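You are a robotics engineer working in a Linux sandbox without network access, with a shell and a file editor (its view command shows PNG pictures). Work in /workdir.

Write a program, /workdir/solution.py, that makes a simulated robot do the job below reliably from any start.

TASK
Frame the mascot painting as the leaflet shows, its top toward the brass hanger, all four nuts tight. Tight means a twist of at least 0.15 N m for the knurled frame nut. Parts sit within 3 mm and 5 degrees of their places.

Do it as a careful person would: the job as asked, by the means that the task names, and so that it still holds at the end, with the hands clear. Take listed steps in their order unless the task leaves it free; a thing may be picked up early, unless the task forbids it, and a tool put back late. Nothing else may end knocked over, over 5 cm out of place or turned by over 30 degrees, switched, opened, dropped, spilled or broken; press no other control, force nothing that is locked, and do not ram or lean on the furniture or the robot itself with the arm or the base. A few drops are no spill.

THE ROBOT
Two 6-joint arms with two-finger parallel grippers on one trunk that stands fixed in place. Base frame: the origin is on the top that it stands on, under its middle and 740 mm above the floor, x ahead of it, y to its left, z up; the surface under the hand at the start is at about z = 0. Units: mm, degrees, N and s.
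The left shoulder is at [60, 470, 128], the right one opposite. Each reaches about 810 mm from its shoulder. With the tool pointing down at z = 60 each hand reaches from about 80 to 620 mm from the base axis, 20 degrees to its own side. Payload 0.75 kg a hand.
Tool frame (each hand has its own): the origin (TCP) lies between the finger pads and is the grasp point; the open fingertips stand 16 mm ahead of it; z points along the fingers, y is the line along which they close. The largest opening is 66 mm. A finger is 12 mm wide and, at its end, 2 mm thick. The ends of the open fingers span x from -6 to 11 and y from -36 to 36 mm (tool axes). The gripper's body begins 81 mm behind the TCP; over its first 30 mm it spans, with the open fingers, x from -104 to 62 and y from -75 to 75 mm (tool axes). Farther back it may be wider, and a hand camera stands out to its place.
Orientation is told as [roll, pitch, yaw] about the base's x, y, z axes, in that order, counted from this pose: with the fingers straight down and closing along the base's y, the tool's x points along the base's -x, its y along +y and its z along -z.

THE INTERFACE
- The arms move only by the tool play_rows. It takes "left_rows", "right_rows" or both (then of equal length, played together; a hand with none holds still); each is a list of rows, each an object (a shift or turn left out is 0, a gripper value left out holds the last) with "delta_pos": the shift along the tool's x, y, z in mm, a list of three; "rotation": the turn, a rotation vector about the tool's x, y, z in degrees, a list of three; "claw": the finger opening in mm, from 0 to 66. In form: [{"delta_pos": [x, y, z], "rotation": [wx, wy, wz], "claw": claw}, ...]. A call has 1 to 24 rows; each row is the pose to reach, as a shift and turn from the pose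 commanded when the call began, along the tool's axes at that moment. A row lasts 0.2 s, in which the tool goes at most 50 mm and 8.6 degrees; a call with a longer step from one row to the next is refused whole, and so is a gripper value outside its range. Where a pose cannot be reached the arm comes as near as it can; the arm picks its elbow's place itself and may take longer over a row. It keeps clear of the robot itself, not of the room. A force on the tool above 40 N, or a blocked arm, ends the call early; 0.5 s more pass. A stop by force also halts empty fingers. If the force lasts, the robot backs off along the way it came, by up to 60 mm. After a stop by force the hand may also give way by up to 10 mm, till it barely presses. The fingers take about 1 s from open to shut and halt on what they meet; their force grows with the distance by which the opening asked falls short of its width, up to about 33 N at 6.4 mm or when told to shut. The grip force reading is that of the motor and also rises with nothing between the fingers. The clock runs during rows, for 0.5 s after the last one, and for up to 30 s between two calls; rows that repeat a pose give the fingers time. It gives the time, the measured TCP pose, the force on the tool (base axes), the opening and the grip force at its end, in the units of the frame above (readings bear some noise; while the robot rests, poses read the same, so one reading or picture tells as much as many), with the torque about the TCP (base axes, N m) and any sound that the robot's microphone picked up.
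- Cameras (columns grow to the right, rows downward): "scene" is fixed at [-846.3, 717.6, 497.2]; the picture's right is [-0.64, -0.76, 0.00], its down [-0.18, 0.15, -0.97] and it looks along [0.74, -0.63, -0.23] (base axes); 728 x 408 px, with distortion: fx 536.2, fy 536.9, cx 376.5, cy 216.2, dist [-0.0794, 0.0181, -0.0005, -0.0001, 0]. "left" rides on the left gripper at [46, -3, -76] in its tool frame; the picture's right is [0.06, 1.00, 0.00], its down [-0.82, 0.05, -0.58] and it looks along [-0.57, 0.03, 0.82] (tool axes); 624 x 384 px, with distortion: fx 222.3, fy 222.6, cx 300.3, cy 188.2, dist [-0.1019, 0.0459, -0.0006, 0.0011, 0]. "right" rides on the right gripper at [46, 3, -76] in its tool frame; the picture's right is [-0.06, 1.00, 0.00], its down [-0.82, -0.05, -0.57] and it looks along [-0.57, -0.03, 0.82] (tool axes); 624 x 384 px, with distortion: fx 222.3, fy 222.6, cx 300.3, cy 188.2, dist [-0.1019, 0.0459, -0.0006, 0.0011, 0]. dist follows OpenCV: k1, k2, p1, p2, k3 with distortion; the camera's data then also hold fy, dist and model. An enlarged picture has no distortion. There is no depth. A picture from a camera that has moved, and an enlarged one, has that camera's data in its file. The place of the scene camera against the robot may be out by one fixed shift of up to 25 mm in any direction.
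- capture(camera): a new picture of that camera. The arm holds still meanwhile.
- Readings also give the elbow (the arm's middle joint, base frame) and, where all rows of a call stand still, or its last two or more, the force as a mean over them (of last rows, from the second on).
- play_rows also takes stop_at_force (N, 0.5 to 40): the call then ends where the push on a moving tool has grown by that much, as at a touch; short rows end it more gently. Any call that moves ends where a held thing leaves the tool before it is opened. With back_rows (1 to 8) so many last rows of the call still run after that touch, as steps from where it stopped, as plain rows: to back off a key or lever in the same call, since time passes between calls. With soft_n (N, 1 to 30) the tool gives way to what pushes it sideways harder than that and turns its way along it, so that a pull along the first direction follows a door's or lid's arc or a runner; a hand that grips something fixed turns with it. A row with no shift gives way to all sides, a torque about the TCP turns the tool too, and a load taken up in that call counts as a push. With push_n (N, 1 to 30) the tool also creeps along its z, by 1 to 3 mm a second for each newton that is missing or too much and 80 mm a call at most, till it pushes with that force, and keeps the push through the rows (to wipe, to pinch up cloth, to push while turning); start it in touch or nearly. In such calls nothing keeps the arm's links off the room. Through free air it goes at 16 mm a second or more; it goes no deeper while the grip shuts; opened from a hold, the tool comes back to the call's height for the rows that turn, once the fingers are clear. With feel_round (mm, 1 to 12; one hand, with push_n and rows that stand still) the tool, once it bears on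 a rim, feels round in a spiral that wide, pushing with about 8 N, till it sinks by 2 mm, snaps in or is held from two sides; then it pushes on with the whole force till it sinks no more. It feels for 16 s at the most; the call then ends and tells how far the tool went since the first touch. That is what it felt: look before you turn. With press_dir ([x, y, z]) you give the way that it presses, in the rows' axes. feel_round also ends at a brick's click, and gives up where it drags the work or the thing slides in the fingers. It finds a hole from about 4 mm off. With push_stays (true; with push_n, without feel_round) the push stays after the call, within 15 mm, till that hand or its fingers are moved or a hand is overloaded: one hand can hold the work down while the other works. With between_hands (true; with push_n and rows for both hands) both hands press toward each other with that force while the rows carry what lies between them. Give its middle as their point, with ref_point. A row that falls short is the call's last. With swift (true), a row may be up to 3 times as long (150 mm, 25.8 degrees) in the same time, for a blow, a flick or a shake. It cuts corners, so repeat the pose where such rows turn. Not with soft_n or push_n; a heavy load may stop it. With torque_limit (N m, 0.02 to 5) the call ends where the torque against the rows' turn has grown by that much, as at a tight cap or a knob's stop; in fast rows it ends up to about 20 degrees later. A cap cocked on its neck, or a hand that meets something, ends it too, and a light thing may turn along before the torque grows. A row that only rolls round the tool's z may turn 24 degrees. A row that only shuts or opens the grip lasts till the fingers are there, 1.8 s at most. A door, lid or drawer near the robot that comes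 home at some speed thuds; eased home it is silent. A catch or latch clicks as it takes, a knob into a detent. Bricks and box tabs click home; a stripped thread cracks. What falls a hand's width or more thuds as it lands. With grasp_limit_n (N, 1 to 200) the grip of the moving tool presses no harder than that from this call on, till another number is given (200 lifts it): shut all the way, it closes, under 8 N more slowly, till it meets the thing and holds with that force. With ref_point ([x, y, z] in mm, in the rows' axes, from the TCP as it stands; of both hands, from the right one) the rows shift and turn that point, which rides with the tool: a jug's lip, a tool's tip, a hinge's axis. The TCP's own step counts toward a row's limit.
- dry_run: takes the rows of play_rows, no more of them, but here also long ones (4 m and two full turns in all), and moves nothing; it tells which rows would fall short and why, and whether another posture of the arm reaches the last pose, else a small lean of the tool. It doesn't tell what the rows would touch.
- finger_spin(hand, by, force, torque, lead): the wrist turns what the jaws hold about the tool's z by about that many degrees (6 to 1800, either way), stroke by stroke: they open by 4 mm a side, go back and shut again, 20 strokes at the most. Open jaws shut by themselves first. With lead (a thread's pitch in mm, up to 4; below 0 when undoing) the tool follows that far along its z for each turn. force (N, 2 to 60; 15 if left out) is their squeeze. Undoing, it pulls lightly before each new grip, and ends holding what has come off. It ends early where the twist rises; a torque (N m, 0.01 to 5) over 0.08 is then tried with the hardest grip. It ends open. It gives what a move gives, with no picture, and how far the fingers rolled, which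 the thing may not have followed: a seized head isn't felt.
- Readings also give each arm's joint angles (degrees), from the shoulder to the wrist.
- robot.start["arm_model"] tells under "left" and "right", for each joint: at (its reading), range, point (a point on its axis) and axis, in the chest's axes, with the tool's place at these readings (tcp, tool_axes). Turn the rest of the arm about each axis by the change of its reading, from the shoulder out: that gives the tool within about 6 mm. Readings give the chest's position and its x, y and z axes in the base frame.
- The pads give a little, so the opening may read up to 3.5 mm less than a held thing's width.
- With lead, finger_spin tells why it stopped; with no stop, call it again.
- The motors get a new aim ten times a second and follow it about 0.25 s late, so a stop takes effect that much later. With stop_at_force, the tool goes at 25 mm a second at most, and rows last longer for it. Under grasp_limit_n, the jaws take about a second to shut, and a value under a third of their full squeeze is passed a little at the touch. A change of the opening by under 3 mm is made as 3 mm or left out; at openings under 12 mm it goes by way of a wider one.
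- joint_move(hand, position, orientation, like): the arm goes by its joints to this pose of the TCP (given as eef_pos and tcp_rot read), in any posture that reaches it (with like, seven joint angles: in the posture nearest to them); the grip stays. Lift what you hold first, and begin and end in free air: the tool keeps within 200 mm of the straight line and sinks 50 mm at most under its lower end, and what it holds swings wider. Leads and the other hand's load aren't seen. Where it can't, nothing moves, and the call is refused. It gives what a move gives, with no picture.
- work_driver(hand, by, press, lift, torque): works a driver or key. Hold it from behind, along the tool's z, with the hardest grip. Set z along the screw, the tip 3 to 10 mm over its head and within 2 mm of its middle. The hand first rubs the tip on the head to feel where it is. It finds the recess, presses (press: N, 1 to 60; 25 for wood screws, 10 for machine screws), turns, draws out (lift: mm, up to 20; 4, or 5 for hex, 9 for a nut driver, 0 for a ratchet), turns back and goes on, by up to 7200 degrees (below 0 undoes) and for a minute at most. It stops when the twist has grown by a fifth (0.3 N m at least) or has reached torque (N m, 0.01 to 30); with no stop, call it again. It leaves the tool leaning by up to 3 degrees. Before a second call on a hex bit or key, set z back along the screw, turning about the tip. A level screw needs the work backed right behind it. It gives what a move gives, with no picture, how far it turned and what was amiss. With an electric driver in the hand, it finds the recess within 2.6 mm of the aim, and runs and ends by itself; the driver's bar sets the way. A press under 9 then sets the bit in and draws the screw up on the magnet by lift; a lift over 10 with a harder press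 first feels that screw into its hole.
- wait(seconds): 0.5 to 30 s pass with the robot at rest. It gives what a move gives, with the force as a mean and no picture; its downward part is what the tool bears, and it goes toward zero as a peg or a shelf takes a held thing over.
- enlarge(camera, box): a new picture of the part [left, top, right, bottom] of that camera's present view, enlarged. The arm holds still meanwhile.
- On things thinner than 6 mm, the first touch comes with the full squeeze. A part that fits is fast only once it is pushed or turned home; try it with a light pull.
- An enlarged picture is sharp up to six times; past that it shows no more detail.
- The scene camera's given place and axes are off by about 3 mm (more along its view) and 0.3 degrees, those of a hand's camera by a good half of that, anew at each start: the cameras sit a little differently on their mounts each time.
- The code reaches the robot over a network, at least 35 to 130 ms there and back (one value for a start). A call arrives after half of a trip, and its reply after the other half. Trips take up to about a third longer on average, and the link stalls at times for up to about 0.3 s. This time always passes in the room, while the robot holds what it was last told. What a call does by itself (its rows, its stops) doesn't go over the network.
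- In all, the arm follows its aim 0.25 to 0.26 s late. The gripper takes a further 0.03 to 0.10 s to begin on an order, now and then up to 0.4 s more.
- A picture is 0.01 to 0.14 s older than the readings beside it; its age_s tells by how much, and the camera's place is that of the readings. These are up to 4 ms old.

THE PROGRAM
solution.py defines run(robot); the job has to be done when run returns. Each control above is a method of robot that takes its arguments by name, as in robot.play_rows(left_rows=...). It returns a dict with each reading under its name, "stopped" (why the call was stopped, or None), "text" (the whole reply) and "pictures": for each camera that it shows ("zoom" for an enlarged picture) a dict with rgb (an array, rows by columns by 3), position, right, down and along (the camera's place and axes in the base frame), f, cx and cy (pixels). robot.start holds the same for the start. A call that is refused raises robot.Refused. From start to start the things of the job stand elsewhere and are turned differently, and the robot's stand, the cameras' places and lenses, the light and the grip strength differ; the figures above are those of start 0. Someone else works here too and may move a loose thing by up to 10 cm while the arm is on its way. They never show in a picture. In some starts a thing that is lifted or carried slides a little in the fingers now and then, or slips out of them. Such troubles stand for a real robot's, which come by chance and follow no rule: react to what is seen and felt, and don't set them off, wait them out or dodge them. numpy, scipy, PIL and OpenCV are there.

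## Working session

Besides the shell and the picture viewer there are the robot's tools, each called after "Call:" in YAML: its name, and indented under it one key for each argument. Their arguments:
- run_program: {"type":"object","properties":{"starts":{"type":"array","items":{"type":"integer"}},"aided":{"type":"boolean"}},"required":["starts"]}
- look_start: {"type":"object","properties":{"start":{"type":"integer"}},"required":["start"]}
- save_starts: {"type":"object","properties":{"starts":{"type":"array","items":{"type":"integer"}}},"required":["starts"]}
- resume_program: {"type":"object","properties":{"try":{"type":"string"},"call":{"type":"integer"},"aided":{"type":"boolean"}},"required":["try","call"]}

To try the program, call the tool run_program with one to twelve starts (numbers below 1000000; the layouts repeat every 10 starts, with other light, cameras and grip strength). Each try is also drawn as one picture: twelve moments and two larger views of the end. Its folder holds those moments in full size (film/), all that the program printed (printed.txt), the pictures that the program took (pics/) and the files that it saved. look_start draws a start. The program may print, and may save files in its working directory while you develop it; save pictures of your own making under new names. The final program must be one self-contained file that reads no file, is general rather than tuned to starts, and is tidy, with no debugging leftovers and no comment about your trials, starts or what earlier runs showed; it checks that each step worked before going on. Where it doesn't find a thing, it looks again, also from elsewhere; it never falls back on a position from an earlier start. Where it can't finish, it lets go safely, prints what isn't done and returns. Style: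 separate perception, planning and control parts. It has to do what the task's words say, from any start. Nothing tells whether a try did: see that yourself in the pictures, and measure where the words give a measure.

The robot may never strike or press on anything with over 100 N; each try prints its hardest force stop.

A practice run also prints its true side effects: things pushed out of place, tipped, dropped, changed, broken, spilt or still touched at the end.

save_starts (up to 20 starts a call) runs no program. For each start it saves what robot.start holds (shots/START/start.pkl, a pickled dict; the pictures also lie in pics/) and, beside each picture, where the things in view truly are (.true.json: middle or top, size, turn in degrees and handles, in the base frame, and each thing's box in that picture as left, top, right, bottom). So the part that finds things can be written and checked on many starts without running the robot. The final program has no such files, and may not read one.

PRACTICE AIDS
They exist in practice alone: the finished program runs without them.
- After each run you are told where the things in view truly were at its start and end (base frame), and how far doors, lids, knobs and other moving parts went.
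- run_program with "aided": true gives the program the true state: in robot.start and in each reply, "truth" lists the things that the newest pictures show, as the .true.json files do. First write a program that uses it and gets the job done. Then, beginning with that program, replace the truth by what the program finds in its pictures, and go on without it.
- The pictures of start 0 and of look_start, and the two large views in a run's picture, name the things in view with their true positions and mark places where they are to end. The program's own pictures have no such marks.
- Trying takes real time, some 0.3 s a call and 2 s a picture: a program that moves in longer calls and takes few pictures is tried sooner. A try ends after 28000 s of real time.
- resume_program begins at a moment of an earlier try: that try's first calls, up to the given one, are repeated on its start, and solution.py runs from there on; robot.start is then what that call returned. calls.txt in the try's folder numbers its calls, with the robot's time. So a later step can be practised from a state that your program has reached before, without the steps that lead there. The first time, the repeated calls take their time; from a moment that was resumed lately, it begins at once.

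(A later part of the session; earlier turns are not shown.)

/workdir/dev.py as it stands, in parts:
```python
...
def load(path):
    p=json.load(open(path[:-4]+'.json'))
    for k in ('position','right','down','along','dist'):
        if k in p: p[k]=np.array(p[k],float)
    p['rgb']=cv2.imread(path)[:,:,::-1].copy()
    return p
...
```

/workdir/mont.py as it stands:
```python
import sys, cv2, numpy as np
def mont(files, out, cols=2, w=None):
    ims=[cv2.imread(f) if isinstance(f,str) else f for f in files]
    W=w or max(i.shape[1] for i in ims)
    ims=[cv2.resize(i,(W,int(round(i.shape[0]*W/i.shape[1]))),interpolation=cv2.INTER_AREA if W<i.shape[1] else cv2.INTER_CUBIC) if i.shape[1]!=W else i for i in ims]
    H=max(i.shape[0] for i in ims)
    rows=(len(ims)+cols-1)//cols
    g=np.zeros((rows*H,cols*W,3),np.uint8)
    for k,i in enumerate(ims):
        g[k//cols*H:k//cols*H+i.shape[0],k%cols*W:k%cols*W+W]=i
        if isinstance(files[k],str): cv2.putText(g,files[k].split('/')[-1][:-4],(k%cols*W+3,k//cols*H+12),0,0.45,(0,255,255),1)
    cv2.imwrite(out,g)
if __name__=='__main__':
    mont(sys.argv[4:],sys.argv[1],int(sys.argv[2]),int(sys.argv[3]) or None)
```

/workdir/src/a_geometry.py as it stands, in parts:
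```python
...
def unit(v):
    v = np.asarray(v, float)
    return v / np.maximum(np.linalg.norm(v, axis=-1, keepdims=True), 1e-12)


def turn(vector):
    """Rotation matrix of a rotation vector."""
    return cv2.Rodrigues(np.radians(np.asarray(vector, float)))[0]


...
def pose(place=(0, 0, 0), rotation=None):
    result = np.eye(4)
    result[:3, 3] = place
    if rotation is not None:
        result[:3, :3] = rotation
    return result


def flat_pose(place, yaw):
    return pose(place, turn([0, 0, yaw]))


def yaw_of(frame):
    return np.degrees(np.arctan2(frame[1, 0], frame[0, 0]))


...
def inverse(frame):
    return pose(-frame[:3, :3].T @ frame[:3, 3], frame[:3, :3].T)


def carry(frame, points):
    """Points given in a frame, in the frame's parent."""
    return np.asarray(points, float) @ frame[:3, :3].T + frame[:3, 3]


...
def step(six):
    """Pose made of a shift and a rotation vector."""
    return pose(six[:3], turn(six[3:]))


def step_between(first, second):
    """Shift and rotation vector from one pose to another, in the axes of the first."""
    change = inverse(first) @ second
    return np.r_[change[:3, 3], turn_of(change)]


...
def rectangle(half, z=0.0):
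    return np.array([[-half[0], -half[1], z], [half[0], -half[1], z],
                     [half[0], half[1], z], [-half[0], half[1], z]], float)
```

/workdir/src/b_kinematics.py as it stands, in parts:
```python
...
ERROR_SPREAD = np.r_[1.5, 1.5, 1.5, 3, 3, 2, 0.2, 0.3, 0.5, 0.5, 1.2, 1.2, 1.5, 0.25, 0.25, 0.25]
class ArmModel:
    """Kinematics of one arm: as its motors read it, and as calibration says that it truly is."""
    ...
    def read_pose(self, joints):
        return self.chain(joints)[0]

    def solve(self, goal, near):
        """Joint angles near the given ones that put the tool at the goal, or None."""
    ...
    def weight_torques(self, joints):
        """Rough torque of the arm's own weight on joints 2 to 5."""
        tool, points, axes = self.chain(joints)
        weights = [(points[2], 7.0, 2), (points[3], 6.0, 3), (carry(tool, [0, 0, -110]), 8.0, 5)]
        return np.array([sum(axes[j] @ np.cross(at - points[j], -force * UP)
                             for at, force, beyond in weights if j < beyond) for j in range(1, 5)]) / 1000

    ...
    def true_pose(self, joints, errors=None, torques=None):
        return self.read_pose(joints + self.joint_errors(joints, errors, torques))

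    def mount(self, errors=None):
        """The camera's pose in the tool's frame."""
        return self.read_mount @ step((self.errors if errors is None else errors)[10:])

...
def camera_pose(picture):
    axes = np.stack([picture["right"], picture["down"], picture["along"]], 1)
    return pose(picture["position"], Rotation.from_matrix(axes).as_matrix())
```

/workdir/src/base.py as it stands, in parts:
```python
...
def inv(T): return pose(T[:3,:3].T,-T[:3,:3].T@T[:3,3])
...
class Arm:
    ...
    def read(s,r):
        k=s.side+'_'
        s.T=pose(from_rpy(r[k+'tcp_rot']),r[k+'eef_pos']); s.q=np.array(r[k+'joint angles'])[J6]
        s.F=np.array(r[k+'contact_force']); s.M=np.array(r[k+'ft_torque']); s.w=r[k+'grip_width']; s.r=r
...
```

View /workdir/pics/m.png

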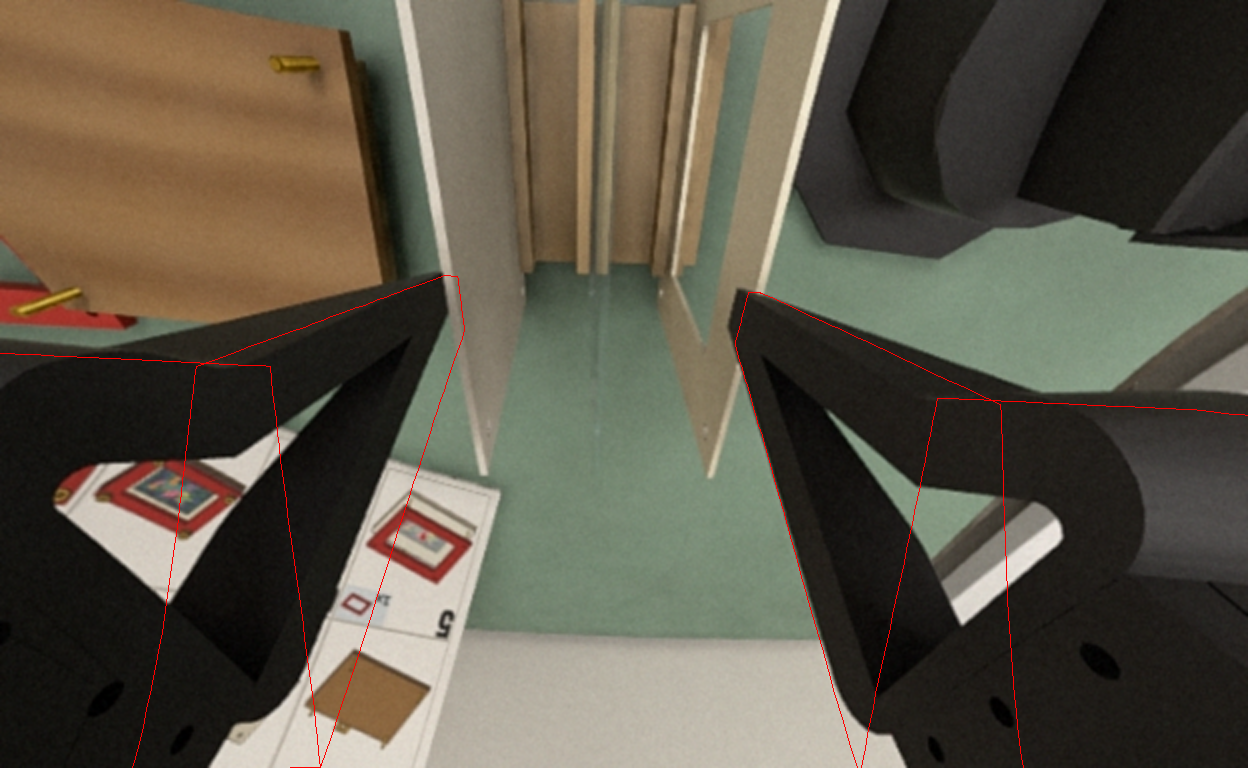

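```bash
cd /workdir; cat > src/c_parts.py <<'EOF'
# ======================================================================================
# The parts
# ======================================================================================
# A part's frame has its origin in its middle, x toward its top, y to its left, z out of its face.

HALF = np.array([80.0, 100.0])
HOLES = rectangle((66.0, 86.0))
HOLE_RADIUS, STUD_RADIUS = 4.0, 3.0
PANEL_TOP, STUD_TOP = 48.0, 81.0
NUT_RADIUS, NUT_HEIGHT, NUT_BORE = 11.0, 13.0, 3.3
STAND_HALF, STAND_FLOOR, STAND_TOP = 70.0, 6.0, 26.0
SLOTS = (-48.0, 0.0, 48.0)
RAIL_FROM, RAIL_TO = 2.0, 10.0


class Plate:
    """A flat part: its thickness, its colour class, and half the size of its window or picture."""

    def __init__(self, name, thickness, colour, window=None, picture=None):
        self.name, self.thickness, self.colour = name, thickness, colour
        self.window, self.picture = window, picture


PANEL = Plate("back panel", 8.0, "panel")
PAINTING = Plate("painting", 3.0, "pale", picture=(48.0, 64.0))
MOUNT = Plate("mount", 2.0, "pale", window=(44.0, 60.0))
PANE = Plate("pane", 3.0, None)
FRAME = Plate("frame", 12.0, "red", window=(52.0, 72.0))
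SHEETS = (PAINTING, MOUNT, PANE)
LAYERS = SHEETS + (FRAME,)


def seat_height(part):
    """Height of a layer's underside in the finished stack."""
    return PANEL_TOP + sum(layer.thickness for layer in LAYERS[:LAYERS.index(part)])


STACK_TOP = seat_height(FRAME) + FRAME.thickness


EOF
cat > src/d_vision.py <<'EOF'
# ======================================================================================
# Perception: pictures and model fitting
# ======================================================================================

TABLE_HUE = np.array([-0.13, -0.16])
# Convex pieces of one finger in the tool frame, y counted from its pad, with some room to spare.
FINGER_PIECES = (
    [(-9, -2, 19), (10, -2, 19), (10, 5, 19), (-9, 5, 19), (17, -2, -30), (17, 24, -30), (-22, -1, -62), (-22, 20, -62)],
    [(19, 6, -29), (19, 48, -29), (26, 6, -45), (26, 48, -45), (22, 2, -70), (22, 48, -70),
     (-22, -1, -62), (-40, 48, -80), (-40, -1, -80)])


class View:
    """One picture, freed of distortion, with the pose of the camera that took it."""

    def __init__(self, picture, camera, hue=TABLE_HUE, mount=None, opening=0.0):
        self.camera, self.hue = camera, hue
        self.focal = np.array([picture["f"], picture.get("fy", picture["f"])], float)
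        self.centre = np.array([picture["cx"], picture["cy"]], float)
        self.rgb = np.asarray(picture["rgb"], np.float32)
        self.clear = np.ones(self.rgb.shape[:2], np.uint8)
        if np.any(picture.get("dist", 0)):
            self._straighten(np.asarray(picture["dist"], float))
        self.size = np.array(self.rgb.shape[1::-1])
        self.clear = cv2.erode(self.clear, np.ones((5, 5), np.uint8), borderValue=0)
        if mount is not None:
            for piece in FINGER_PIECES:
                for side in (1, -1):
                    self.hide(carry(camera @ inverse(mount), (np.array(piece) + [0, opening / 2, 0]) * [1, side, 1]))
        self._classes = {}

    def _straighten(self, dist, border=20):
        def matrix():
            return np.array([[self.focal[0], 0, self.centre[0]], [0, self.focal[1], self.centre[1]], [0, 0, 1]])
        before = matrix()
        self.centre = self.centre + border
        size = (self.rgb.shape[1] + 2 * border, self.rgb.shape[0] + 2 * border)
        maps = cv2.initUndistortRectifyMap(before, dist, None, matrix(), size, cv2.CV_32FC1)
        self.rgb = np.maximum(cv2.remap(self.rgb, *maps, cv2.INTER_CUBIC, borderMode=cv2.BORDER_REPLICATE), 0)
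        self.clear = cv2.remap(self.clear, *maps, cv2.INTER_NEAREST)

    @property
    def eye(self):
        return self.camera[:3, 3]

    def depth(self, points):
        return (np.asarray(points, float) - self.eye) @ self.camera[:3, 2]

    def project(self, points):
        local = (np.asarray(points, float) - self.eye) @ self.camera[:3, :3]
        return local[..., :2] / np.maximum(local[..., 2:], 3.0) * self.focal + self.centre

    def on_level(self, pixels, height):
        """Where the rays of pixels meet a level plane."""
        flat = (np.asarray(pixels, float) - self.centre) / self.focal
        rays = np.concatenate([flat, np.ones(flat.shape[:-1] + (1,))], -1) @ self.camera[:3, :3].T
        return self.eye + rays * (height - self.eye[2]) / np.minimum(rays[..., 2:], -1e-3)

    def hide(self, corners):
        """Leaves out the part of the picture that a convex body covers."""
        hull = cv2.convexHull(np.clip(self.project(corners), -2e4, 2e4).astype(np.int32))
        cv2.fillConvexPoly(self.clear, hull, 0)

    def shows(self, points):
        return read_pixels(self.clear, self.project(points), cv2.INTER_NEAREST) > 0

    def hues(self):
        """Red and blue against green on a log scale, counted from the table's colour."""
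        logs = np.log(cv2.GaussianBlur(self.rgb, (0, 0), 0.8) + 4)
        return logs[..., 0] - logs[..., 1] - self.hue[0], logs[..., 2] - logs[..., 1] - self.hue[1]

    def mask(self, name):
        """1 where the picture has the named colour class, else 0."""
        if not self._classes:
            red, blue = self.hues()
            light = self.rgb.max(2)
            wood = (blue < -0.07) & (blue > 0.15 - 1.3 * red) & (light > 30)
            classes = {
                "panel": wood & (red > 0.44) & (red < 0.9),
                "wood": wood & (red > 0.25) & (red < 0.9),
                "red": (red > 0.8) & (blue > -0.45) & (light > 45),
                "brass": (red > 0.1) & (red < 0.7) & (blue < -0.12 - 0.9 * red) & (light > 45),
                "pale": (red > 0.08) & (red < 0.36) & (blue > -0.12) & (blue < 0.22) & (light > 85),
                "table": (np.abs(red + 0.02) < 0.08) & (np.abs(blue) < 0.09) & (light > 50),
                "dark": light < 70}
            self._classes = {key: value.astype(np.float32) for key, value in classes.items()}
        return self._classes[name]

    def share(self, name, points):
        """The part of the points in sight that have the named colour; nan if none is in sight."""
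        seen = self.shows(points)
        return read_pixels(self.mask(name), self.project(points))[seen].mean() if seen.any() else np.nan


def read_pixels(image, pixels, how=cv2.INTER_LINEAR):
    pixels = np.clip(pixels, -3e4, 3e4).astype(np.float32)
    shape = pixels.shape[:-1]
    grid = pixels.reshape(shape[0], -1, 2)
    return cv2.remap(image, grid[..., 0], grid[..., 1], how).reshape(shape + image.shape[2:])


def table_hue(view):
    """The colour of the table top as this camera renders it."""
    hues = np.stack(view.hues(), -1)[(view.rgb[..., 1] > 70) & (view.clear > 0)]
    middle = np.zeros(2)
    for radius in (0.1, 0.08, 0.06, 0.05):
        near = np.linalg.norm(hues - middle, axis=1) < radius
        if near.sum() > 500:
            middle = np.median(hues[near], 0)
    return view.hue + middle


class Edges:
    """Short pieces of a model's edges: middles, directions, outward normals and lengths."""

    def __init__(self, middle, along, out, length):
        self.middle, self.along, self.out, self.length = middle, along, out, length

    def __add__(self, other):
        return Edges(*(np.concatenate(pair) for pair in zip(self.arrays(), other.arrays())))

    def __radd__(self, _):
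        return self

    def arrays(self):
        return self.middle, self.along, self.out, self.length

    def only(self, keep):
        return Edges(*(array[keep] for array in self.arrays()))

    def moved(self, shift):
        return Edges(self.middle + shift, self.along, self.out, self.length)

    def flipped(self):
        return Edges(self.middle, self.along, -self.out, self.length)

    def facing(self, eye):
        return np.sum((eye - self.middle) * self.out, 1) > 0


def line_edges(first, last, out, spacing=8.0):
    first, last = np.asarray(first, float), np.asarray(last, float)
    length = np.linalg.norm(last - first)
    count = max(1, int(round(length / spacing)))
    middle = first + (last - first) * ((np.arange(count) + 0.5) / count)[:, None]
    return Edges(middle, np.tile(unit(last - first), (count, 1)), np.tile(out, (count, 1)).astype(float),
                 np.full(count, length / count))


def rectangle_edges(half, spacing=8.0):
    corners = rectangle(half)
    return sum(line_edges(a, b, np.cross(unit(b - a), UP), spacing) for a, b in zip(corners, np.roll(corners, -1, 0)))


def circle(radius, count):
    angles = (np.arange(count) + 0.5) * 2 * np.pi / count
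    return radius * np.stack([np.cos(angles), np.sin(angles), np.zeros(count)], 1)


def circle_edges(centre, radius, count):
    out = circle(1.0, count)
    return Edges(centre + radius * out, np.cross(UP, out), out, np.full(count, min(0.4, 6.3 / count) * radius))


def outline(contour, thickness, eye):
    """Of a flat body's two rims, everywhere the one that is seen against the background."""
    upper = thickness / 2 * np.sign(eye[2])
    return contour.moved(np.where(contour.facing(eye), -upper, upper)[:, None] * UP)


def near_rim(contour, thickness, eye):
    return contour.moved(thickness / 2 * np.sign(eye[2]) * UP)


def flank_edges(foot, height, radius, eye, spacing=4.0):
    """The two sides of an upright cylinder as seen from the eye."""
    side = unit(np.cross(UP, eye - foot))
    return sum(line_edges(foot + radius * out, foot + radius * out + height * UP, out, spacing) for out in (side, -side))


def find_edges(view, frame, edges, colour, reach, faint):
    """Searches across each edge piece, up to `reach` mm, for the border of a colour class, or for
    any change of colour. Gives the pieces found, their pixels, their normals and their weights."""
    middle = carry(frame, edges.middle)
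    at = view.project(middle)
    half = view.project(middle + edges.along @ frame[:3, :3].T * edges.length[:, None] / 2) - at
    normal = unit(half[:, ::-1] * [1, -1])
    normal *= np.where(np.sum((view.project(middle + edges.out @ frame[:3, :3].T) - at) * normal, 1) < 0, -1, 1)[:, None]
    span = np.clip(reach * view.focal[0] / np.maximum(view.depth(middle), 30), 1.8, 60)
    pitch = 0.5 if span.max() < 16 else 1.0
    offsets = np.arange(-span.max() - 3, span.max() + 3, pitch)
    line = at[:, None] + offsets[None, :, None] * normal[:, None]
    band = line[:, :, None] + np.linspace(-0.85, 0.85, 7)[None, None, :, None] * half[:, None, None]
    profile = read_pixels(view.rgb if colour is None else view.mask(colour), band).mean(2)
    slope = gaussian_filter1d(profile, 1.5, axis=1, order=1) / pitch
    strength = np.linalg.norm(slope, axis=2) / faint if colour is None else -slope / 0.06
    free = read_pixels(view.clear, line, cv2.INTER_NEAREST) > 0
    peak = np.zeros_like(free)
    peak[:, 1:-1] = (strength[:, 1:-1] >= strength[:, :-2]) & (strength[:, 1:-1] > strength[:, 2:])
    peak &= free & (strength > 1) & (np.abs(offsets) <= span[:, None])
    merit = np.where(peak, np.sqrt(np.abs(strength)) * np.exp(-0.7 * (offsets / span[:, None]) ** 2), 0)
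    in_sight = view.shows(middle) & (view.depth(middle) > 30)
    rows = np.flatnonzero((merit.max(1) > 0) & in_sight)
    best = merit[rows].argmax(1)
    before, top, after = (strength[rows, best + k] for k in (-1, 0, 1))
    offset = offsets[best] + pitch * 0.5 * (before - after) / np.minimum(before - 2 * top + after, -1e-6)
    weight = np.clip(top / 2.5, 0, 1) / np.maximum(span[rows] / 4, 0.45)
    return edges.middle[rows], at[rows] + offset[:, None] * normal[rows], normal[rows] * weight[:, None], in_sight.sum()


class Fit:
    """A fitted pose, its information matrix, and how many edge pieces were in sight and matched."""

    def __init__(self, frame, information, in_sight, matched):
        self.frame, self.information, self.in_sight, self.matched = frame, information, in_sight, matched
        self.quality = matched / max(in_sight, 1)


def fit_edges(views, model, guess, spread, reaches, begin=None, faint=2.5):
    """Moves a model from its guessed pose onto the edges in the views.

    model(eye) lists (edges, colour class) as seen from a point in the model's frame; `spread` is
    how far the guess may be off along and about the model's axes."""
    frame = guess if begin is None else begin
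    firmness = 1 / np.asarray(spread, float) ** 2
    result = Fit(frame, np.zeros((6, 6)), 0, 0)
    for reach in reaches:
        found = [(view,) + find_edges(view, frame, edges, colour, reach, faint) for view in views
                 for edges, colour in model(carry(inverse(frame), view.eye)) if len(edges.middle)]
        if sum(len(item[1]) for item in found) < 4:
            return Fit(frame, np.zeros((6, 6)), sum(item[4] for item in found), 0)

        def misses(trial):
            return np.concatenate([np.sum((view.project(carry(trial, points)) - pixels) * normals, 1)
                                   for view, points, pixels, normals, _ in found])

        miss = misses(frame)
        slope = np.stack([(misses(frame @ step(0.01 * axis)) - miss) / 0.01 for axis in np.eye(6)], 1)
        off, change = step_between(guess, frame), np.zeros(6)
        for softness in (3.0, 2.0, 1.5, 1.0, 1.0, 1.0):
            weight = 1 / (1 + ((miss + slope @ change) / softness) ** 2) ** 2
            information = slope.T @ (slope * weight[:, None])
            change = -np.linalg.solve(information + np.diag(firmness), slope.T @ (weight * miss) + firmness * off)
        frame = frame @ step(change)
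        result = Fit(frame, information, sum(item[4] for item in found), int(np.sum(np.abs(misses(frame)) < 1.5)))
    return result


def paint(view, faces, frame):
    """Draws faces (corners, colour class), given from far to near, as numbers into a picture."""
    canvas = np.zeros(view.clear.shape, np.uint8)
    for number, (corners, _) in enumerate(faces, 1):
        pixels = np.clip(view.project(carry(frame, corners)), -4000, 4000)
        cv2.fillConvexPoly(canvas, cv2.convexHull(np.round(pixels * 4).astype(np.int32)), number, shift=2)
    return canvas * view.clear


def top_map(views, colour, height, low, high, cell):
    """The colour class as seen from above on a level plane: 1 for it, -1 against, 0 if unseen."""
    x, y = np.meshgrid(np.arange(low[0], high[0], cell), np.arange(low[1], high[1], cell), indexing="ij")
    points = np.stack([x, y, np.full(x.shape, height)], -1)
    result, best = np.zeros(x.shape, np.float32), np.zeros(x.shape)
    for view in views:
        steep = unit(view.eye - points)[..., 2] * view.shows(points) * (view.depth(points) > 30)
        result = np.where(steep > best, 2 * read_pixels(view.mask(colour), view.project(points)) - 1, result)
        best = np.maximum(best, steep)
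    return result.astype(np.float32)


def search_flat(views, colour, height, half, window=None, low=(-200, -650), high=(620, 550), yaws=range(-90, 90, 5)):
    """The best place of a level rectangle or ring of one colour, with a score up to 1."""
    cell = 4.0
    seen = top_map(views, colour, height, low, high, cell)
    radius = int((np.hypot(*half) + 12) / cell)
    x, y = cell * np.mgrid[-radius:radius + 1, -radius:radius + 1]
    best = (-np.inf, None)
    for yaw in yaws:
        local = np.abs(np.stack([x, y], -1) @ turn([0, 0, yaw])[:2, :2])
        body = (local < half).all(-1) & ~(local < (window or 0)).all(-1)
        around = (local < np.add(half, 14)).all(-1) & ~body
        template = (0.7 * body / body.sum() - 0.3 * around / around.sum()).astype(np.float32)
        _, score, _, (column, row) = cv2.minMaxLoc(cv2.matchTemplate(seen, template, cv2.TM_CCORR))
        if score > best[0]:
            best = (score, flat_pose([low[0] + (row + radius) * cell, low[1] + (column + radius) * cell, height], yaw))
    return best


EOF
cat > src/e_find.py <<'EOF'
# ======================================================================================
# Perception: the things of the job
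# ======================================================================================

def panel_outline(eye):
    return [(outline(rectangle_edges(HALF), PANEL.thickness, eye), "panel")]


def stud_edges(eye, lowest):
    """The studs above a height, in the panel's frame."""
    middle = PANEL_TOP - PANEL.thickness / 2
    edges = 0
    for hole in HOLES:
        rim = circle_edges(hole + (STUD_TOP - middle) * UP, STUD_RADIUS, 12)
        edges += rim.only(~rim.facing(eye))
        edges += flank_edges(hole + (lowest + 1 - middle) * UP, STUD_TOP - lowest - 2, STUD_RADIUS, eye)
    return edges


def bare_panel(eye):
    return [(near_rim(rectangle_edges(HALF), PANEL.thickness, eye) + stud_edges(eye, PANEL_TOP), None)]


def aim_at_panel(view, panel):
    """The panel's pose swung about the camera to where the picture shows it; for a camera whose
    direction is some degrees off."""
    rim = panel_outline(carry(inverse(panel), view.eye))[0][0]
    inner = view.project(carry(panel, np.vstack([rim.middle - 7 * rim.out, rectangle_edges(HALF / 2).middle])))
    outer = view.project(carry(panel, rim.middle + 7 * rim.out))
    pixels = np.vstack([inner, outer])
    signs = np.r_[np.ones(len(inner)), -np.ones(len(outer))]
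    votes = (2 * view.mask("panel") - 1) * view.clear
    rays = np.c_[(pixels - view.centre) / view.focal, np.ones(len(pixels))]
    swings = np.stack(np.meshgrid(np.arange(-9, 9.1, 0.75), np.arange(-9, 9.1, 0.75), [-6, -3, 0, 3, 6]), -1).reshape(-1, 3)
    swung = np.einsum("kij,nj->kni", Rotation.from_rotvec(swings, degrees=True).as_matrix(), rays)
    scores = read_pixels(votes, swung[..., :2] / np.maximum(swung[..., 2:], 0.05) * view.focal + view.centre) @ signs
    return view.camera @ pose(rotation=turn(swings[scores.argmax()])) @ inverse(view.camera) @ panel


def sight_bare_panel(view, panel):
    """Fits the bare panel in a view whose camera pose is only roughly known."""
    rough = fit_edges([view], panel_outline, aim_at_panel(view, panel), [10, 10, 8, 2, 2, 4], (12, 8, 5))
    return fit_edges([view], bare_panel, rough.frame, [20, 20, 20, 10, 10, 10], (4, 3, 2, 1.5, 1.5))


def calibrate(sightings, panel):
    """Finds the errors of the arms and the panel's pose that make all sightings of the panel agree.

    A sighting is (arm model, joints, the panel in the camera's frame, information matrix).
    Sets the errors in the models; gives the panel's pose and each sighting's disagreement."""
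    models = list(dict.fromkeys(sighting[0] for sighting in sightings))
    count = len(ERROR_SPREAD)
    prepared = []
    for model, joints, seen, information in sightings:
        # Play in the joints, as it shows at the panel, is added to each sighting's own uncertainty.
        base = inverse(model.read_pose(joints) @ model.read_mount)
        play = np.stack([step_between(seen, base @ model.read_pose(joints + wobble) @ model.read_mount @ seen)
                         for wobble in np.diag(JOINT_PLAY)], 1)
        spread = 2 * np.linalg.inv(information + 1e-4 * np.eye(6)) + play @ play.T + np.diag([0.1] * 3 + [0.003] * 3)
        prepared.append((models.index(model), joints, model.weight_torques(joints), seen,
                         np.linalg.cholesky(np.linalg.inv(spread)).T))

    def panel_at(values):
        return flat_pose([values[0], values[1], PANEL_TOP - PANEL.thickness / 2], values[2])

    def disagreements(values):
        rows = []
        for index, joints, torques, seen, weight in prepared:
            model, errors = models[index], values[3 + index * count:3 + (index + 1) * count]
            rows.append(weight @ step_between(panel_at(values), model.true_pose(joints, errors, torques) @ model.mount(errors) @ seen))
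        return np.array(rows)

    values = np.concatenate([[panel[0, 3], panel[1, 3], yaw_of(panel)]] + [model.errors for model in models])
    trust = np.ones((len(prepared), 1))
    for _ in range(3):
        values = least_squares(lambda v: np.r_[(trust * disagreements(v)).ravel(),
                                               (v[3:].reshape(-1, count) - ERROR_MEAN).ravel() / np.tile(ERROR_SPREAD, len(models))],
                               values, method="lm", xtol=1e-4, ftol=1e-3).x
        sizes = np.linalg.norm(disagreements(values), axis=1)
        trust = 1 / np.sqrt(1 + (sizes[:, None] / 5) ** 4)
    for index, model in enumerate(models):
        model.errors = values[3 + index * count:3 + (index + 1) * count]
    return panel_at(values), sizes


EOF
sed -i 's/^ERROR_SPREAD = \(.*\)$/ERROR_SPREAD = \1\nERROR_MEAN = np.zeros(16)\nJOINT_PLAY = np.array([0.06, 0.04, 0.04, 0.1, 0.1, 0.1])/' src/b_kinematics.py
cat > lib.py <<'EOF'
import glob, pickle, sys, time
for f in sorted(glob.glob('/workdir/src/[a-h]_*.py')): exec(compile(open(f).read(),f,'exec'))
from mont import mont
np.set_printoptions(suppress=True,linewidth=220,precision=2)
def draw(view,model,frame,s=2,im=None,col=(0,0,255)):
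    if im is None:
        im=np.clip(view.rgb[:,:,::-1]*(0.6+0.4*view.clear[...,None]),0,255).astype(np.uint8); im=cv2.resize(im,None,fx=s,fy=s,interpolation=cv2.INTER_CUBIC)
    if model:
      for e,_ in model(carry(inverse(frame),view.eye)):
        for p in view.project(carry(frame,e.middle)):
            if np.abs(p).max()<3000: cv2.circle(im,tuple(np.round(((p+.5)*s-.5)*8).astype(int).tolist()),8,col,-1,cv2.LINE_AA,3)
    return im
def mkview(model,pic,q,hue=TABLE_HUE,opening=66):
    j=model.solve(camera_pose(pic)@inverse(model.read_mount),q)
    if j is None: j=q
    v=View(pic,model.true_pose(j)@model.mount(),hue,model.mount(),opening); v.joints=j; return v
EOF
cat > t2.py <<'EOF'
exec(open('lib.py').read())
ims=[];res={}
for s in range(10):
    st,log,truth=pickle.load(open(f'runs/008_start{s}/log.pkl','rb')); caps=[e for e in log if e[0]=='cap']
    M={k:ArmModel(st,k) for k in ('left','right')}; t0=time.time()
    hue={'right':table_hue(mkview(M['right'],caps[1][4],caps[1][3])),'left':table_hue(mkview(M['left'],caps[9][4],caps[9][3]))}
    V=[mkview(M[e[1]],e[4],e[3],hue[e[1]]) for e in caps]
    sc,P=search_flat(V[:3],'panel',44,HALF); sf,F=search_flat(V[:3],'red',9,HALF,FRAME.window)
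    S=[];Q=[]
    for e,v in zip(caps,V):
        if e[5]=='cal' or v is V[1] or v is V[9]:
            f=sight_bare_panel(v,P); S.append((M[e[1]],v.joints,inverse(v.camera)@f.frame,f.information)); Q.append(f.quality)
            if s==int(sys.argv[1]): ims.append(draw(v,bare_panel,f.frame,1))
    P2,sz=calibrate(S,P)
    print(s,'%.2f %.2f'%(sc,sf),P[:2,3],yaw_of(P).round(),P2[:2,3],yaw_of(P2).round(2),'t %.1f'%(time.time()-t0)); print('   q',np.array(Q),'\n   d',sz)
    for k in M: print('   ',k[0],M[k].errors)
    res[s]=([(('left' if m is M['left'] else 'right'),)+tuple(r) for m,*r in S],{k:M[k].errors for k in M},P2,hue)
pickle.dump(res,open('cal10.pkl','wb'))
mont(ims,'pics/m.png',3,530)
EOF
python3 t2.py 2
```

```text
0 0.08 0.62 [ 12. 290.] -50.0 [ 33.05 280.97] -58.14 t 1.8
   q [0.   0.   0.   0.   0.   0.16 0.21 0.   0.   0.   0.   0.  ] 
   d [0.59 0.5  1.06 0.66 1.21 1.18 1.11 0.61 0.32 0.65 0.53 0.5 ]
    l [-0.06  0.02 -0.   -0.42 -0.16 -0.12  0.   -0.   -0.   -0.    0.   -0.    0.    0.   -0.    0.  ]
    r [ 0.25 -0.41 -0.53  7.7  -1.51  0.35  0.   -0.21 -0.11  0.17  0.02 -0.01 -0.1   0.02  0.01  0.01]
1 0.08 0.84 [  4. 262.] -50.0 [ -4.46 298.59] -58.27 t 2.1
   q [0.   0.   0.   0.16 0.37 0.37 0.35 0.29 0.12 0.2  0.   0.32] 
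   d [ 0.63  0.45  0.75 35.52 96.7  50.6   1.52 95.51 32.14 81.86  0.34 93.07]
    l [-0.48 -0.26 -0.38  3.58 -0.74  1.22 -0.02 -0.06 -0.04 -0.01  0.07  0.15  0.1  -0.05  0.03 -0.01]
    r [ 0.51 -0.34 -0.61  2.83  0.36 -0.93 -0.04 -0.06  0.   -0.01 -0.03  0.04  0.09 -0.02  0.01 -0.01]
2 0.09 0.79 [ 24. 298.] -50.0 [-71.81 262.  ] -37.74 t 2.5
   q [0.   0.   0.   0.   0.17 0.29 0.22 0.55 0.4  0.   0.   0.  ] 
   d [ 1.34  1.12  0.45  0.51 44.46 44.49  2.25  3.85  3.    0.75  0.48  0.75]
    l [-0.33 -3.27 -1.48  5.91 -0.37  6.4  -0.23 -0.2  -0.24  0.03 -0.68  0.94  0.65 -0.35 -0.13 -0.18]
    r [ 1.91 -0.19 -0.42 -1.29  0.24 -0.06 -0.01 -0.04  0.02  0.    0.2  -0.08 -0.04  0.03 -0.02 -0.03]
3 0.08 0.64 [ 12. 266.] -50.0 [-21.45 254.72] -51.12 t 2.1
   q [0.   0.   0.09 0.   0.22 0.28 0.16 0.36 0.36 0.43 0.   0.33] 
   d [  1.41   0.89   1.81   0.77   8.27  34.57   1.34  17.14 120.1   11.8    0.37  29.72]
    l [-0.3  -0.11  0.26 -1.15  2.31  0.18 -0.01  0.04 -0.01 -0.    0.07  0.07  0.03 -0.02  0.02  0.01]
    r [ 0.62 -0.74 -0.46  0.72 -0.96  5.24  0.01 -0.44 -0.06  0.33 -0.62 -0.25 -0.51  0.07 -0.16  0.01]
4 0.08 0.81 [ 44. 322.] -50.0 [-20.59 326.73] -43.1 t 1.9
   q [0.   0.   0.21 0.32 0.34 0.33 0.44 0.29 0.33 0.21 0.   0.  ] 
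   d [ 1.18  0.8  34.3  37.71 38.96 69.55  7.83  3.85 91.68 68.65  0.54  0.24]
    l [ 0.01  0.06 -0.09 -0.64 -0.95 -0.03  0.   -0.01 -0.    0.   -0.04 -0.    0.01 -0.   -0.01 -0.  ]
    r [ 0.14 -0.92 -0.98  2.29 -0.3  -0.79 -0.08 -0.12  0.   -0.02 -0.01  0.06  0.03 -0.02  0.   -0.01]
5 0.08 0.73 [  0. 266.] -50.0 [-93.23 268.38] -65.56 t 2.0
   q [0.   0.   0.22 0.   0.31 0.44 0.23 0.   0.24 0.11 0.   0.21] 
   d [ 1.3   0.71  4.73  0.65 43.57  5.34  4.34  0.52  4.18 18.17  0.43 29.69]
    l [-3.96 -0.69  0.07 13.89  1.58  2.37 -0.12  0.01 -0.22 -0.04 -0.33  0.25 -0.11 -0.14 -0.06 -0.07]
    r [ 5.99  0.14  1.91  2.53  2.55  8.57 -0.28 -0.87 -0.28  1.38 -1.24 -0.86 -1.32  0.27 -0.25  0.04]
6 0.08 0.88 [  0. 270.] -50.0 [-31.2  254.85] -41.2 t 2.2
   q [0.   0.   0.26 0.   0.37 0.56 0.3  0.4  0.18 0.   0.   0.  ] 
   d [ 1.67  1.19  1.59  0.6  19.58 86.74  2.77 90.66  1.16  0.9   0.84  0.4 ]
    l [-0.2  -1.27 -1.47  6.16 -3.8   1.63 -0.1  -0.22 -0.05 -0.02  0.07  0.21  0.12 -0.06  0.03 -0.01]
    r [-0.08 -0.19 -0.96 -1.19 -5.03  3.63  0.11 -0.24  0.01 -0.09 -0.15  0.01 -0.01  0.   -0.06  0.04]
7 0.08 0.67 [ 24. 286.] -50.0 [-92.37 351.57] -48.44 t 1.9
   q [0.   0.   0.35 0.64 0.4  0.23 0.48 0.35 0.58 0.23 0.   0.  ] 
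   d [ 1.63  1.25 42.92 69.65 36.32 19.14  1.52  8.19  3.43  7.01  0.71  1.14]
    l [-1.42 -1.04 -0.77  9.63  8.73  1.15  0.08 -0.09 -0.26  0.07 -0.99  0.31 -0.21 -0.06 -0.22 -0.13]
    r [ 3.66 -2.16 -1.98 -0.71  1.56  1.62 -0.17 -0.33  0.01 -0.08 -0.03 -0.05 -0.23  0.03 -0.01  0.02]
8 0.08 0.79 [ 12. 270.] -50.0 [-21.58 260.68] -47.35 t 2.0
   q [0.   0.   0.21 0.   0.22 0.27 0.45 0.58 0.16 0.27 0.   0.26] 
   d [ 1.37  0.68  1.9   0.75 54.12 67.54  5.07 52.06 90.75 30.71  0.32  8.37]
    l [-0.18 -0.23  0.04 -0.54  1.53  0.28 -0.02  0.01 -0.   -0.   -0.    0.03 -0.04 -0.01  0.   -0.  ]
    r [-0.23  0.96  1.01 -0.26 -2.47  3.1   0.13  0.08  0.   -0.01 -0.05  0.03 -0.04  0.01 -0.04  0.03]
9 0.08 0.59 [ 16. 286.] -50.0 [-47.45 254.03] -44.54 t 1.9
   q [0.   0.   0.22 0.   0.23 0.   0.43 0.   0.   0.33 0.   0.  ] 
   d [ 1.77  1.33  2.5   0.66  2.91  0.89 14.32  0.18  0.72  1.4   0.19  0.92]
    l [ 1.05  0.56  0.03  1.6  -1.15 -1.41  0.08  0.   -0.   -0.    0.06 -0.01  0.03  0.   -0.01  0.01]
    r [ 1.06 -1.51 -0.71 -1.21 -2.49  3.63  0.1  -0.42 -0.15  0.31 -0.58  0.28 -0.22 -0.06  0.03  0.12]
```

```bash
cd /workdir; cat > t3.py <<'EOF'
exec(open('lib.py').read())
acc={}
for s in range(10):
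    st,log,truth=pickle.load(open(f'runs/008_start{s}/log.pkl','rb')); caps=[e for e in log if e[0]=='cap']
    M={k:ArmModel(st,k) for k in ('left','right')}
    hue={'right':table_hue(mkview(M['right'],caps[1][4],caps[1][3])),'left':table_hue(mkview(M['left'],caps[9][4],caps[9][3]))}
    T=lambda n:[t for t in truth if n in t['name']][0]
    g=np.stack(np.meshgrid(np.arange(-40,41,4),np.arange(-40,41,4),[0]),-1).reshape(-1,3)
    o=[]
    for name,idx,P in (('panel',(3,4,6,8,13),g+[160,T('panel')['centre'][1],48]),('stand',(9,16),g*.6+T('stand')['centre'])):
        for i in idx:
            e=caps[i]; v=mkview(M[e[1]],e[4],e[3],hue[e[1]]); h=read_pixels(np.stack(v.hues(),-1).astype(np.float32),v.project(P)); o.append(np.median(h,0)); acc.setdefault(name,[]).append(h)
    print(hue['right'],hue['left'],*o)
for k in acc: print(k,np.percentile(np.vstack(acc[k]),[3,15,50,85,97],axis=0).T)
EOF
python3 t3.py
```

```text
[-0.12 -0.18] [-0.13 -0.18] [ 0.41 -0.22] [ 0.39 -0.18] [ 0.39 -0.17] [ 0.4 -0.2] [ 0.41 -0.21] [ 0.32 -0.17] [ 0.31 -0.12]
[-0.14 -0.17] [-0.14 -0.17] [ 0.41 -0.24] [ 0.4  -0.21] [ 0.39 -0.21] [ 0.4  -0.21] [ 0.41 -0.22] [ 0.31 -0.14] [ 0.31 -0.12]
[-0.07 -0.25] [-0.13 -0.16] [ 0.41 -0.21] [ 0.39 -0.17] [ 0.38 -0.16] [ 0.4 -0.2] [ 0.42 -0.22] [ 0.3  -0.16] [ 0.31 -0.14]
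[-0.14 -0.2 ] [-0.14 -0.14] [ 0.42 -0.24] [ 0.4 -0.2] [ 0.4  -0.19] [ 0.4 -0.2] [ 0.4 -0.2] [ 0.31 -0.14] [ 0.3  -0.12]
[-0.15 -0.13] [-0.16 -0.14] [ 0.4  -0.22] [ 0.39 -0.19] [ 0.39 -0.18] [ 0.4  -0.21] [ 0.43 -0.24] [ 0.26 -0.11] [ 0.31 -0.16]
[-0.15 -0.16] [-0.17 -0.15] [ 0.43 -0.24] [ 0.4 -0.2] [ 0.4  -0.19] [ 0.4 -0.2] [ 0.41 -0.23] [ 0.33 -0.18] [ 0.32 -0.15]
[-0.15 -0.13] [-0.13 -0.16] [ 0.41 -0.21] [ 0.39 -0.17] [ 0.39 -0.17] [ 0.4 -0.2] [ 0.4  -0.21] [ 0.32 -0.17] [ 0.33 -0.21]
[-0.11 -0.19] [-0.05 -0.2 ] [ 0.43 -0.24] [ 0.4  -0.19] [ 0.39 -0.17] [ 0.39 -0.18] [ 0.4  -0.21] [ 0.3  -0.14] [ 0.3  -0.11]
[-0.14 -0.15] [-0.13 -0.16] [ 0.41 -0.23] [ 0.39 -0.2 ] [ 0.39 -0.2 ] [ 0.4  -0.21] [ 0.41 -0.22] [ 0.31 -0.15] [ 0.3  -0.12]
[-0.13 -0.18] [-0.1  -0.18] [ 0.41 -0.23] [ 0.39 -0.17] [ 0.39 -0.17] [ 0.4  -0.19] [ 0.41 -0.22] [ 0.32 -0.18] [ 0.31 -0.14]
panel [[ 0.37  0.38  0.4   0.42  0.44]
 [-0.26 -0.24 -0.2  -0.17 -0.14]]
stand [[ 0.21  0.26  0.31  0.33  0.36]
 [-0.27 -0.19 -0.14 -0.1  -0.02]]
```

```bash
cd /workdir; sed -i 's/wood & (red > 0.44)/wood \& (red > 0.33)/; s/(blue > 0.15 - 1.3 \* red)/(blue > 0.1 - 1.3 * red)/; s/wood & (red > 0.25)/wood \& (red > 0.22)/' src/d_vision.py; python3 t2.py 2
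```

```text
0 0.76 0.62 [152. -26.] 10.0 [152.47 -50.23] -0.54 t 2.2
   q [0.83 0.81 0.8  0.83 0.8  0.45 0.37 0.86 0.55 0.75 0.73 0.82] 
   d [ 1.8   0.51  1.43  0.67  3.2  31.02 54.81  1.41 26.58  1.1   0.91  0.73]
    l [-0.08 -0.48  0.83  1.46  1.03 -2.21  0.01  0.09  0.   -0.01 -0.94 -0.83 -0.29  0.04 -0.12 -0.  ]
    r [-0.88 -0.86  0.26  1.6   3.    3.41  0.05  0.01  0.01  0.21  0.78 -0.07 -0.99 -0.25  0.13  0.12]
1 0.89 0.84 [156.  38.] 0.0 [159.72  48.69] 0.43 t 2.1
   q [0.84 0.75 0.74 0.83 0.79 0.66 0.65 0.8  0.58 0.72 0.78 0.84] 
   d [ 1.16  1.56  1.68  1.86  3.11  4.94  7.33  1.36 25.95  3.35  1.02  1.24]
    l [-0.31  0.05  0.41 -0.52  0.98  1.88 -0.02 -0.02  0.    0.02  0.97  0.9   2.07  0.01  0.12  0.01]
    r [ 1.25 -0.42  0.93 -1.74 -1.24 -0.48  0.05 -0.19 -0.24 -0.59  0.98 -0.05 -1.96  0.08  0.17  0.06]
2 0.88 0.79 [172. -50.] 0.0 [163.47 -54.88] -1.01 t 2.3
   q [0.84 0.78 0.81 0.77 0.6  0.87 0.71 0.74 0.77 0.78 0.73 0.84] 
   d [ 1.58  1.11  1.29  0.74 13.05 10.45 11.67  1.42  1.96  1.12  1.11  1.21]
    l [ 0.65  0.72  0.11  0.67 -2.15 -0.12  0.   -0.06 -0.13 -0.12  0.7  -0.51  2.22  0.11  0.01 -0.02]
    r [-1.26 -1.04  0.91  0.8   0.05 -1.48  0.04  0.08 -0.01  0.2   1.25 -1.24 -0.15 -0.09 -0.05 -0.12]
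3 0.81 0.64 [156.  46.] -5.0 [160.13  44.57] 0.3 t 2.3
   q [0.81 0.81 0.75 0.78 0.79 0.94 0.48 0.84 0.8  0.83 0.79 0.83] 
   d [ 1.01  1.97  1.48  2.43  1.52  2.31 47.3   2.74  3.29  2.24  1.23  1.15]
    l [-2.33 -1.32  0.56  6.97 -0.54  0.29  0.04  0.09  0.26  0.1   1.09 -0.54 -0.11 -0.31 -0.06 -0.09]
    r [ 1.69 -0.54  0.84 -4.29 -1.39 -3.45  0.07 -0.04  0.05  0.    1.07 -1.88  2.86  0.05  0.07 -0.06]
4 0.69 0.81 [164.  58.] 0.0 [157.5   51.03] -0.63 t 2.3
   q [0.56 0.76 0.77 0.73 0.54 0.72 0.69 0.64 0.6  0.77 0.81 0.83] 
   d [ 7.24  0.64  1.05  1.04 18.1  21.39 10.3   0.43 13.21  0.91  0.82  0.55]
    l [ 3.07  1.7  -0.61 -7.87 -0.21  0.51 -0.06 -0.1   0.02  0.01  0.67  0.61  0.28 -0.12  0.15  0.07]
    r [-0.76  0.23 -0.49  0.6   1.97  0.84  0.02  0.12  0.02  0.28  1.47 -0.13  1.06 -0.01  0.08  0.01]
5 0.74 0.73 [124.  54.] 0.0 [143.96  43.39] -4.06 t 2.3
   q [0.67 0.78 0.56 0.36 0.48 0.83 0.36 0.72 0.68 0.45 0.53 0.82] 
   d [16.97 19.05 16.01 22.98  3.17 25.95 30.47  2.75  1.46 23.15 18.05  1.3 ]
    l [ 4.2   0.34 -0.15 -1.91 -2.89 -1.57 -0.01  0.02  0.01 -0.02  0.62 -0.1   0.73  0.06  0.07  0.05]
    r [ 0.19  0.99  0.15 -0.31  1.66  3.13 -0.1   0.07  0.02  0.02 -0.77 -0.2  -0.16  0.03  0.08  0.15]
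6 0.94 0.88 [172. -62.] 0.0 [163.82 -52.82] -0.6 t 2.2
   q [0.72 0.81 0.78 0.8  0.77 0.82 0.79 0.8  0.79 0.78 0.79 0.8 ] 
   d [ 1.88  0.95  1.63  1.44  1.97 14.33  2.69  0.84  3.3   2.3   1.01  1.17]
    l [-1.46 -0.85  0.55  6.18 -2.08  4.3   0.04 -0.04  0.47 -0.03  0.65  0.95  2.09 -0.18  0.04 -0.08]
    r [-1.   -0.97  0.53  1.97 -0.89 -1.27  0.08  0.08  0.21 -0.01 -0.86  0.52  1.58 -0.16  0.09  0.07]
7 0.83 0.67 [144. -42.] -5.0 [160.03 -52.38] -0.17 t 2.2
   q [0.8  0.8  0.78 0.76 0.8  0.9  0.42 0.89 0.78 0.74 0.74 0.78] 
   d [ 9.48  1.77  1.39  0.93  3.25 19.75 52.38  2.16  1.62  0.69  1.02  0.89]
    l [-0.36  0.55 -0.19  1.29  0.2  -1.82 -0.02 -0.03 -0.03  0.07  0.4  -0.32 -0.6  -0.17 -0.1  -0.06]
    r [ 2.17  0.82 -0.01 -4.73 -1.22 -1.49  0.   -0.03 -0.1  -0.03 -0.85 -0.91  1.03 -0.01 -0.21 -0.14]
8 0.86 0.79 [148.  26.] 0.0 [166.39  50.98] 1.04 t 2.2
   q [0.64 0.8  0.48 0.81 0.55 0.54 0.4  0.76 0.74 0.73 0.81 0.78] 
   d [10.06  0.4  14.87  2.55 17.09 30.22 28.62  1.6   1.44  1.35  0.73  1.13]
    l [-0.48  0.26 -0.06 -1.26  0.37 -1.26  0.02 -0.05  0.06  0.07  2.47 -0.81  0.75  0.05  0.16  0.03]
    r [-0.53  2.14 -1.42  0.59 -0.01  1.17 -0.16 -0.14  0.    0.08  0.94 -0.21  0.49 -0.02  0.06  0.02]
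9 0.86 0.59 [168. -50.] -5.0 [162.83 -51.33] -0.3 t 2.3
   q [0.83 0.77 0.8  0.77 0.54 0.83 0.58 0.81 0.7  0.67 0.74 0.81] 
   d [ 1.5   0.59  1.82  0.74 19.96 14.96  6.58  1.13  1.32  0.62  0.82  0.55]
    l [ 0.08  0.74 -0.05 -0.3  -0.4  -0.86 -0.02 -0.01 -0.12 -0.04  0.56 -0.43  0.88 -0.06  0.07  0.04]
    r [ 0.27  0.3   0.31 -1.91 -0.47 -4.78 -0.   -0.05 -0.02  0.34  0.54 -2.05 -2.04  0.03  0.06 -0.08]
```

```bash
cd /workdir; sed -i 's/if s==int(sys.argv\[1\]): ims.append(draw(v,bare_panel,f.frame,1))/if s==int(sys.argv[1]): im=draw(v,None,None,1); im[...,0]=np.where(v.mask("panel")>0,200,im[...,0]); ims.append(draw(v,bare_panel,f.frame,1,im)[:300])/' t2.py; python3 t2.py 5 >/dev/null
```

```text
(no output)
```

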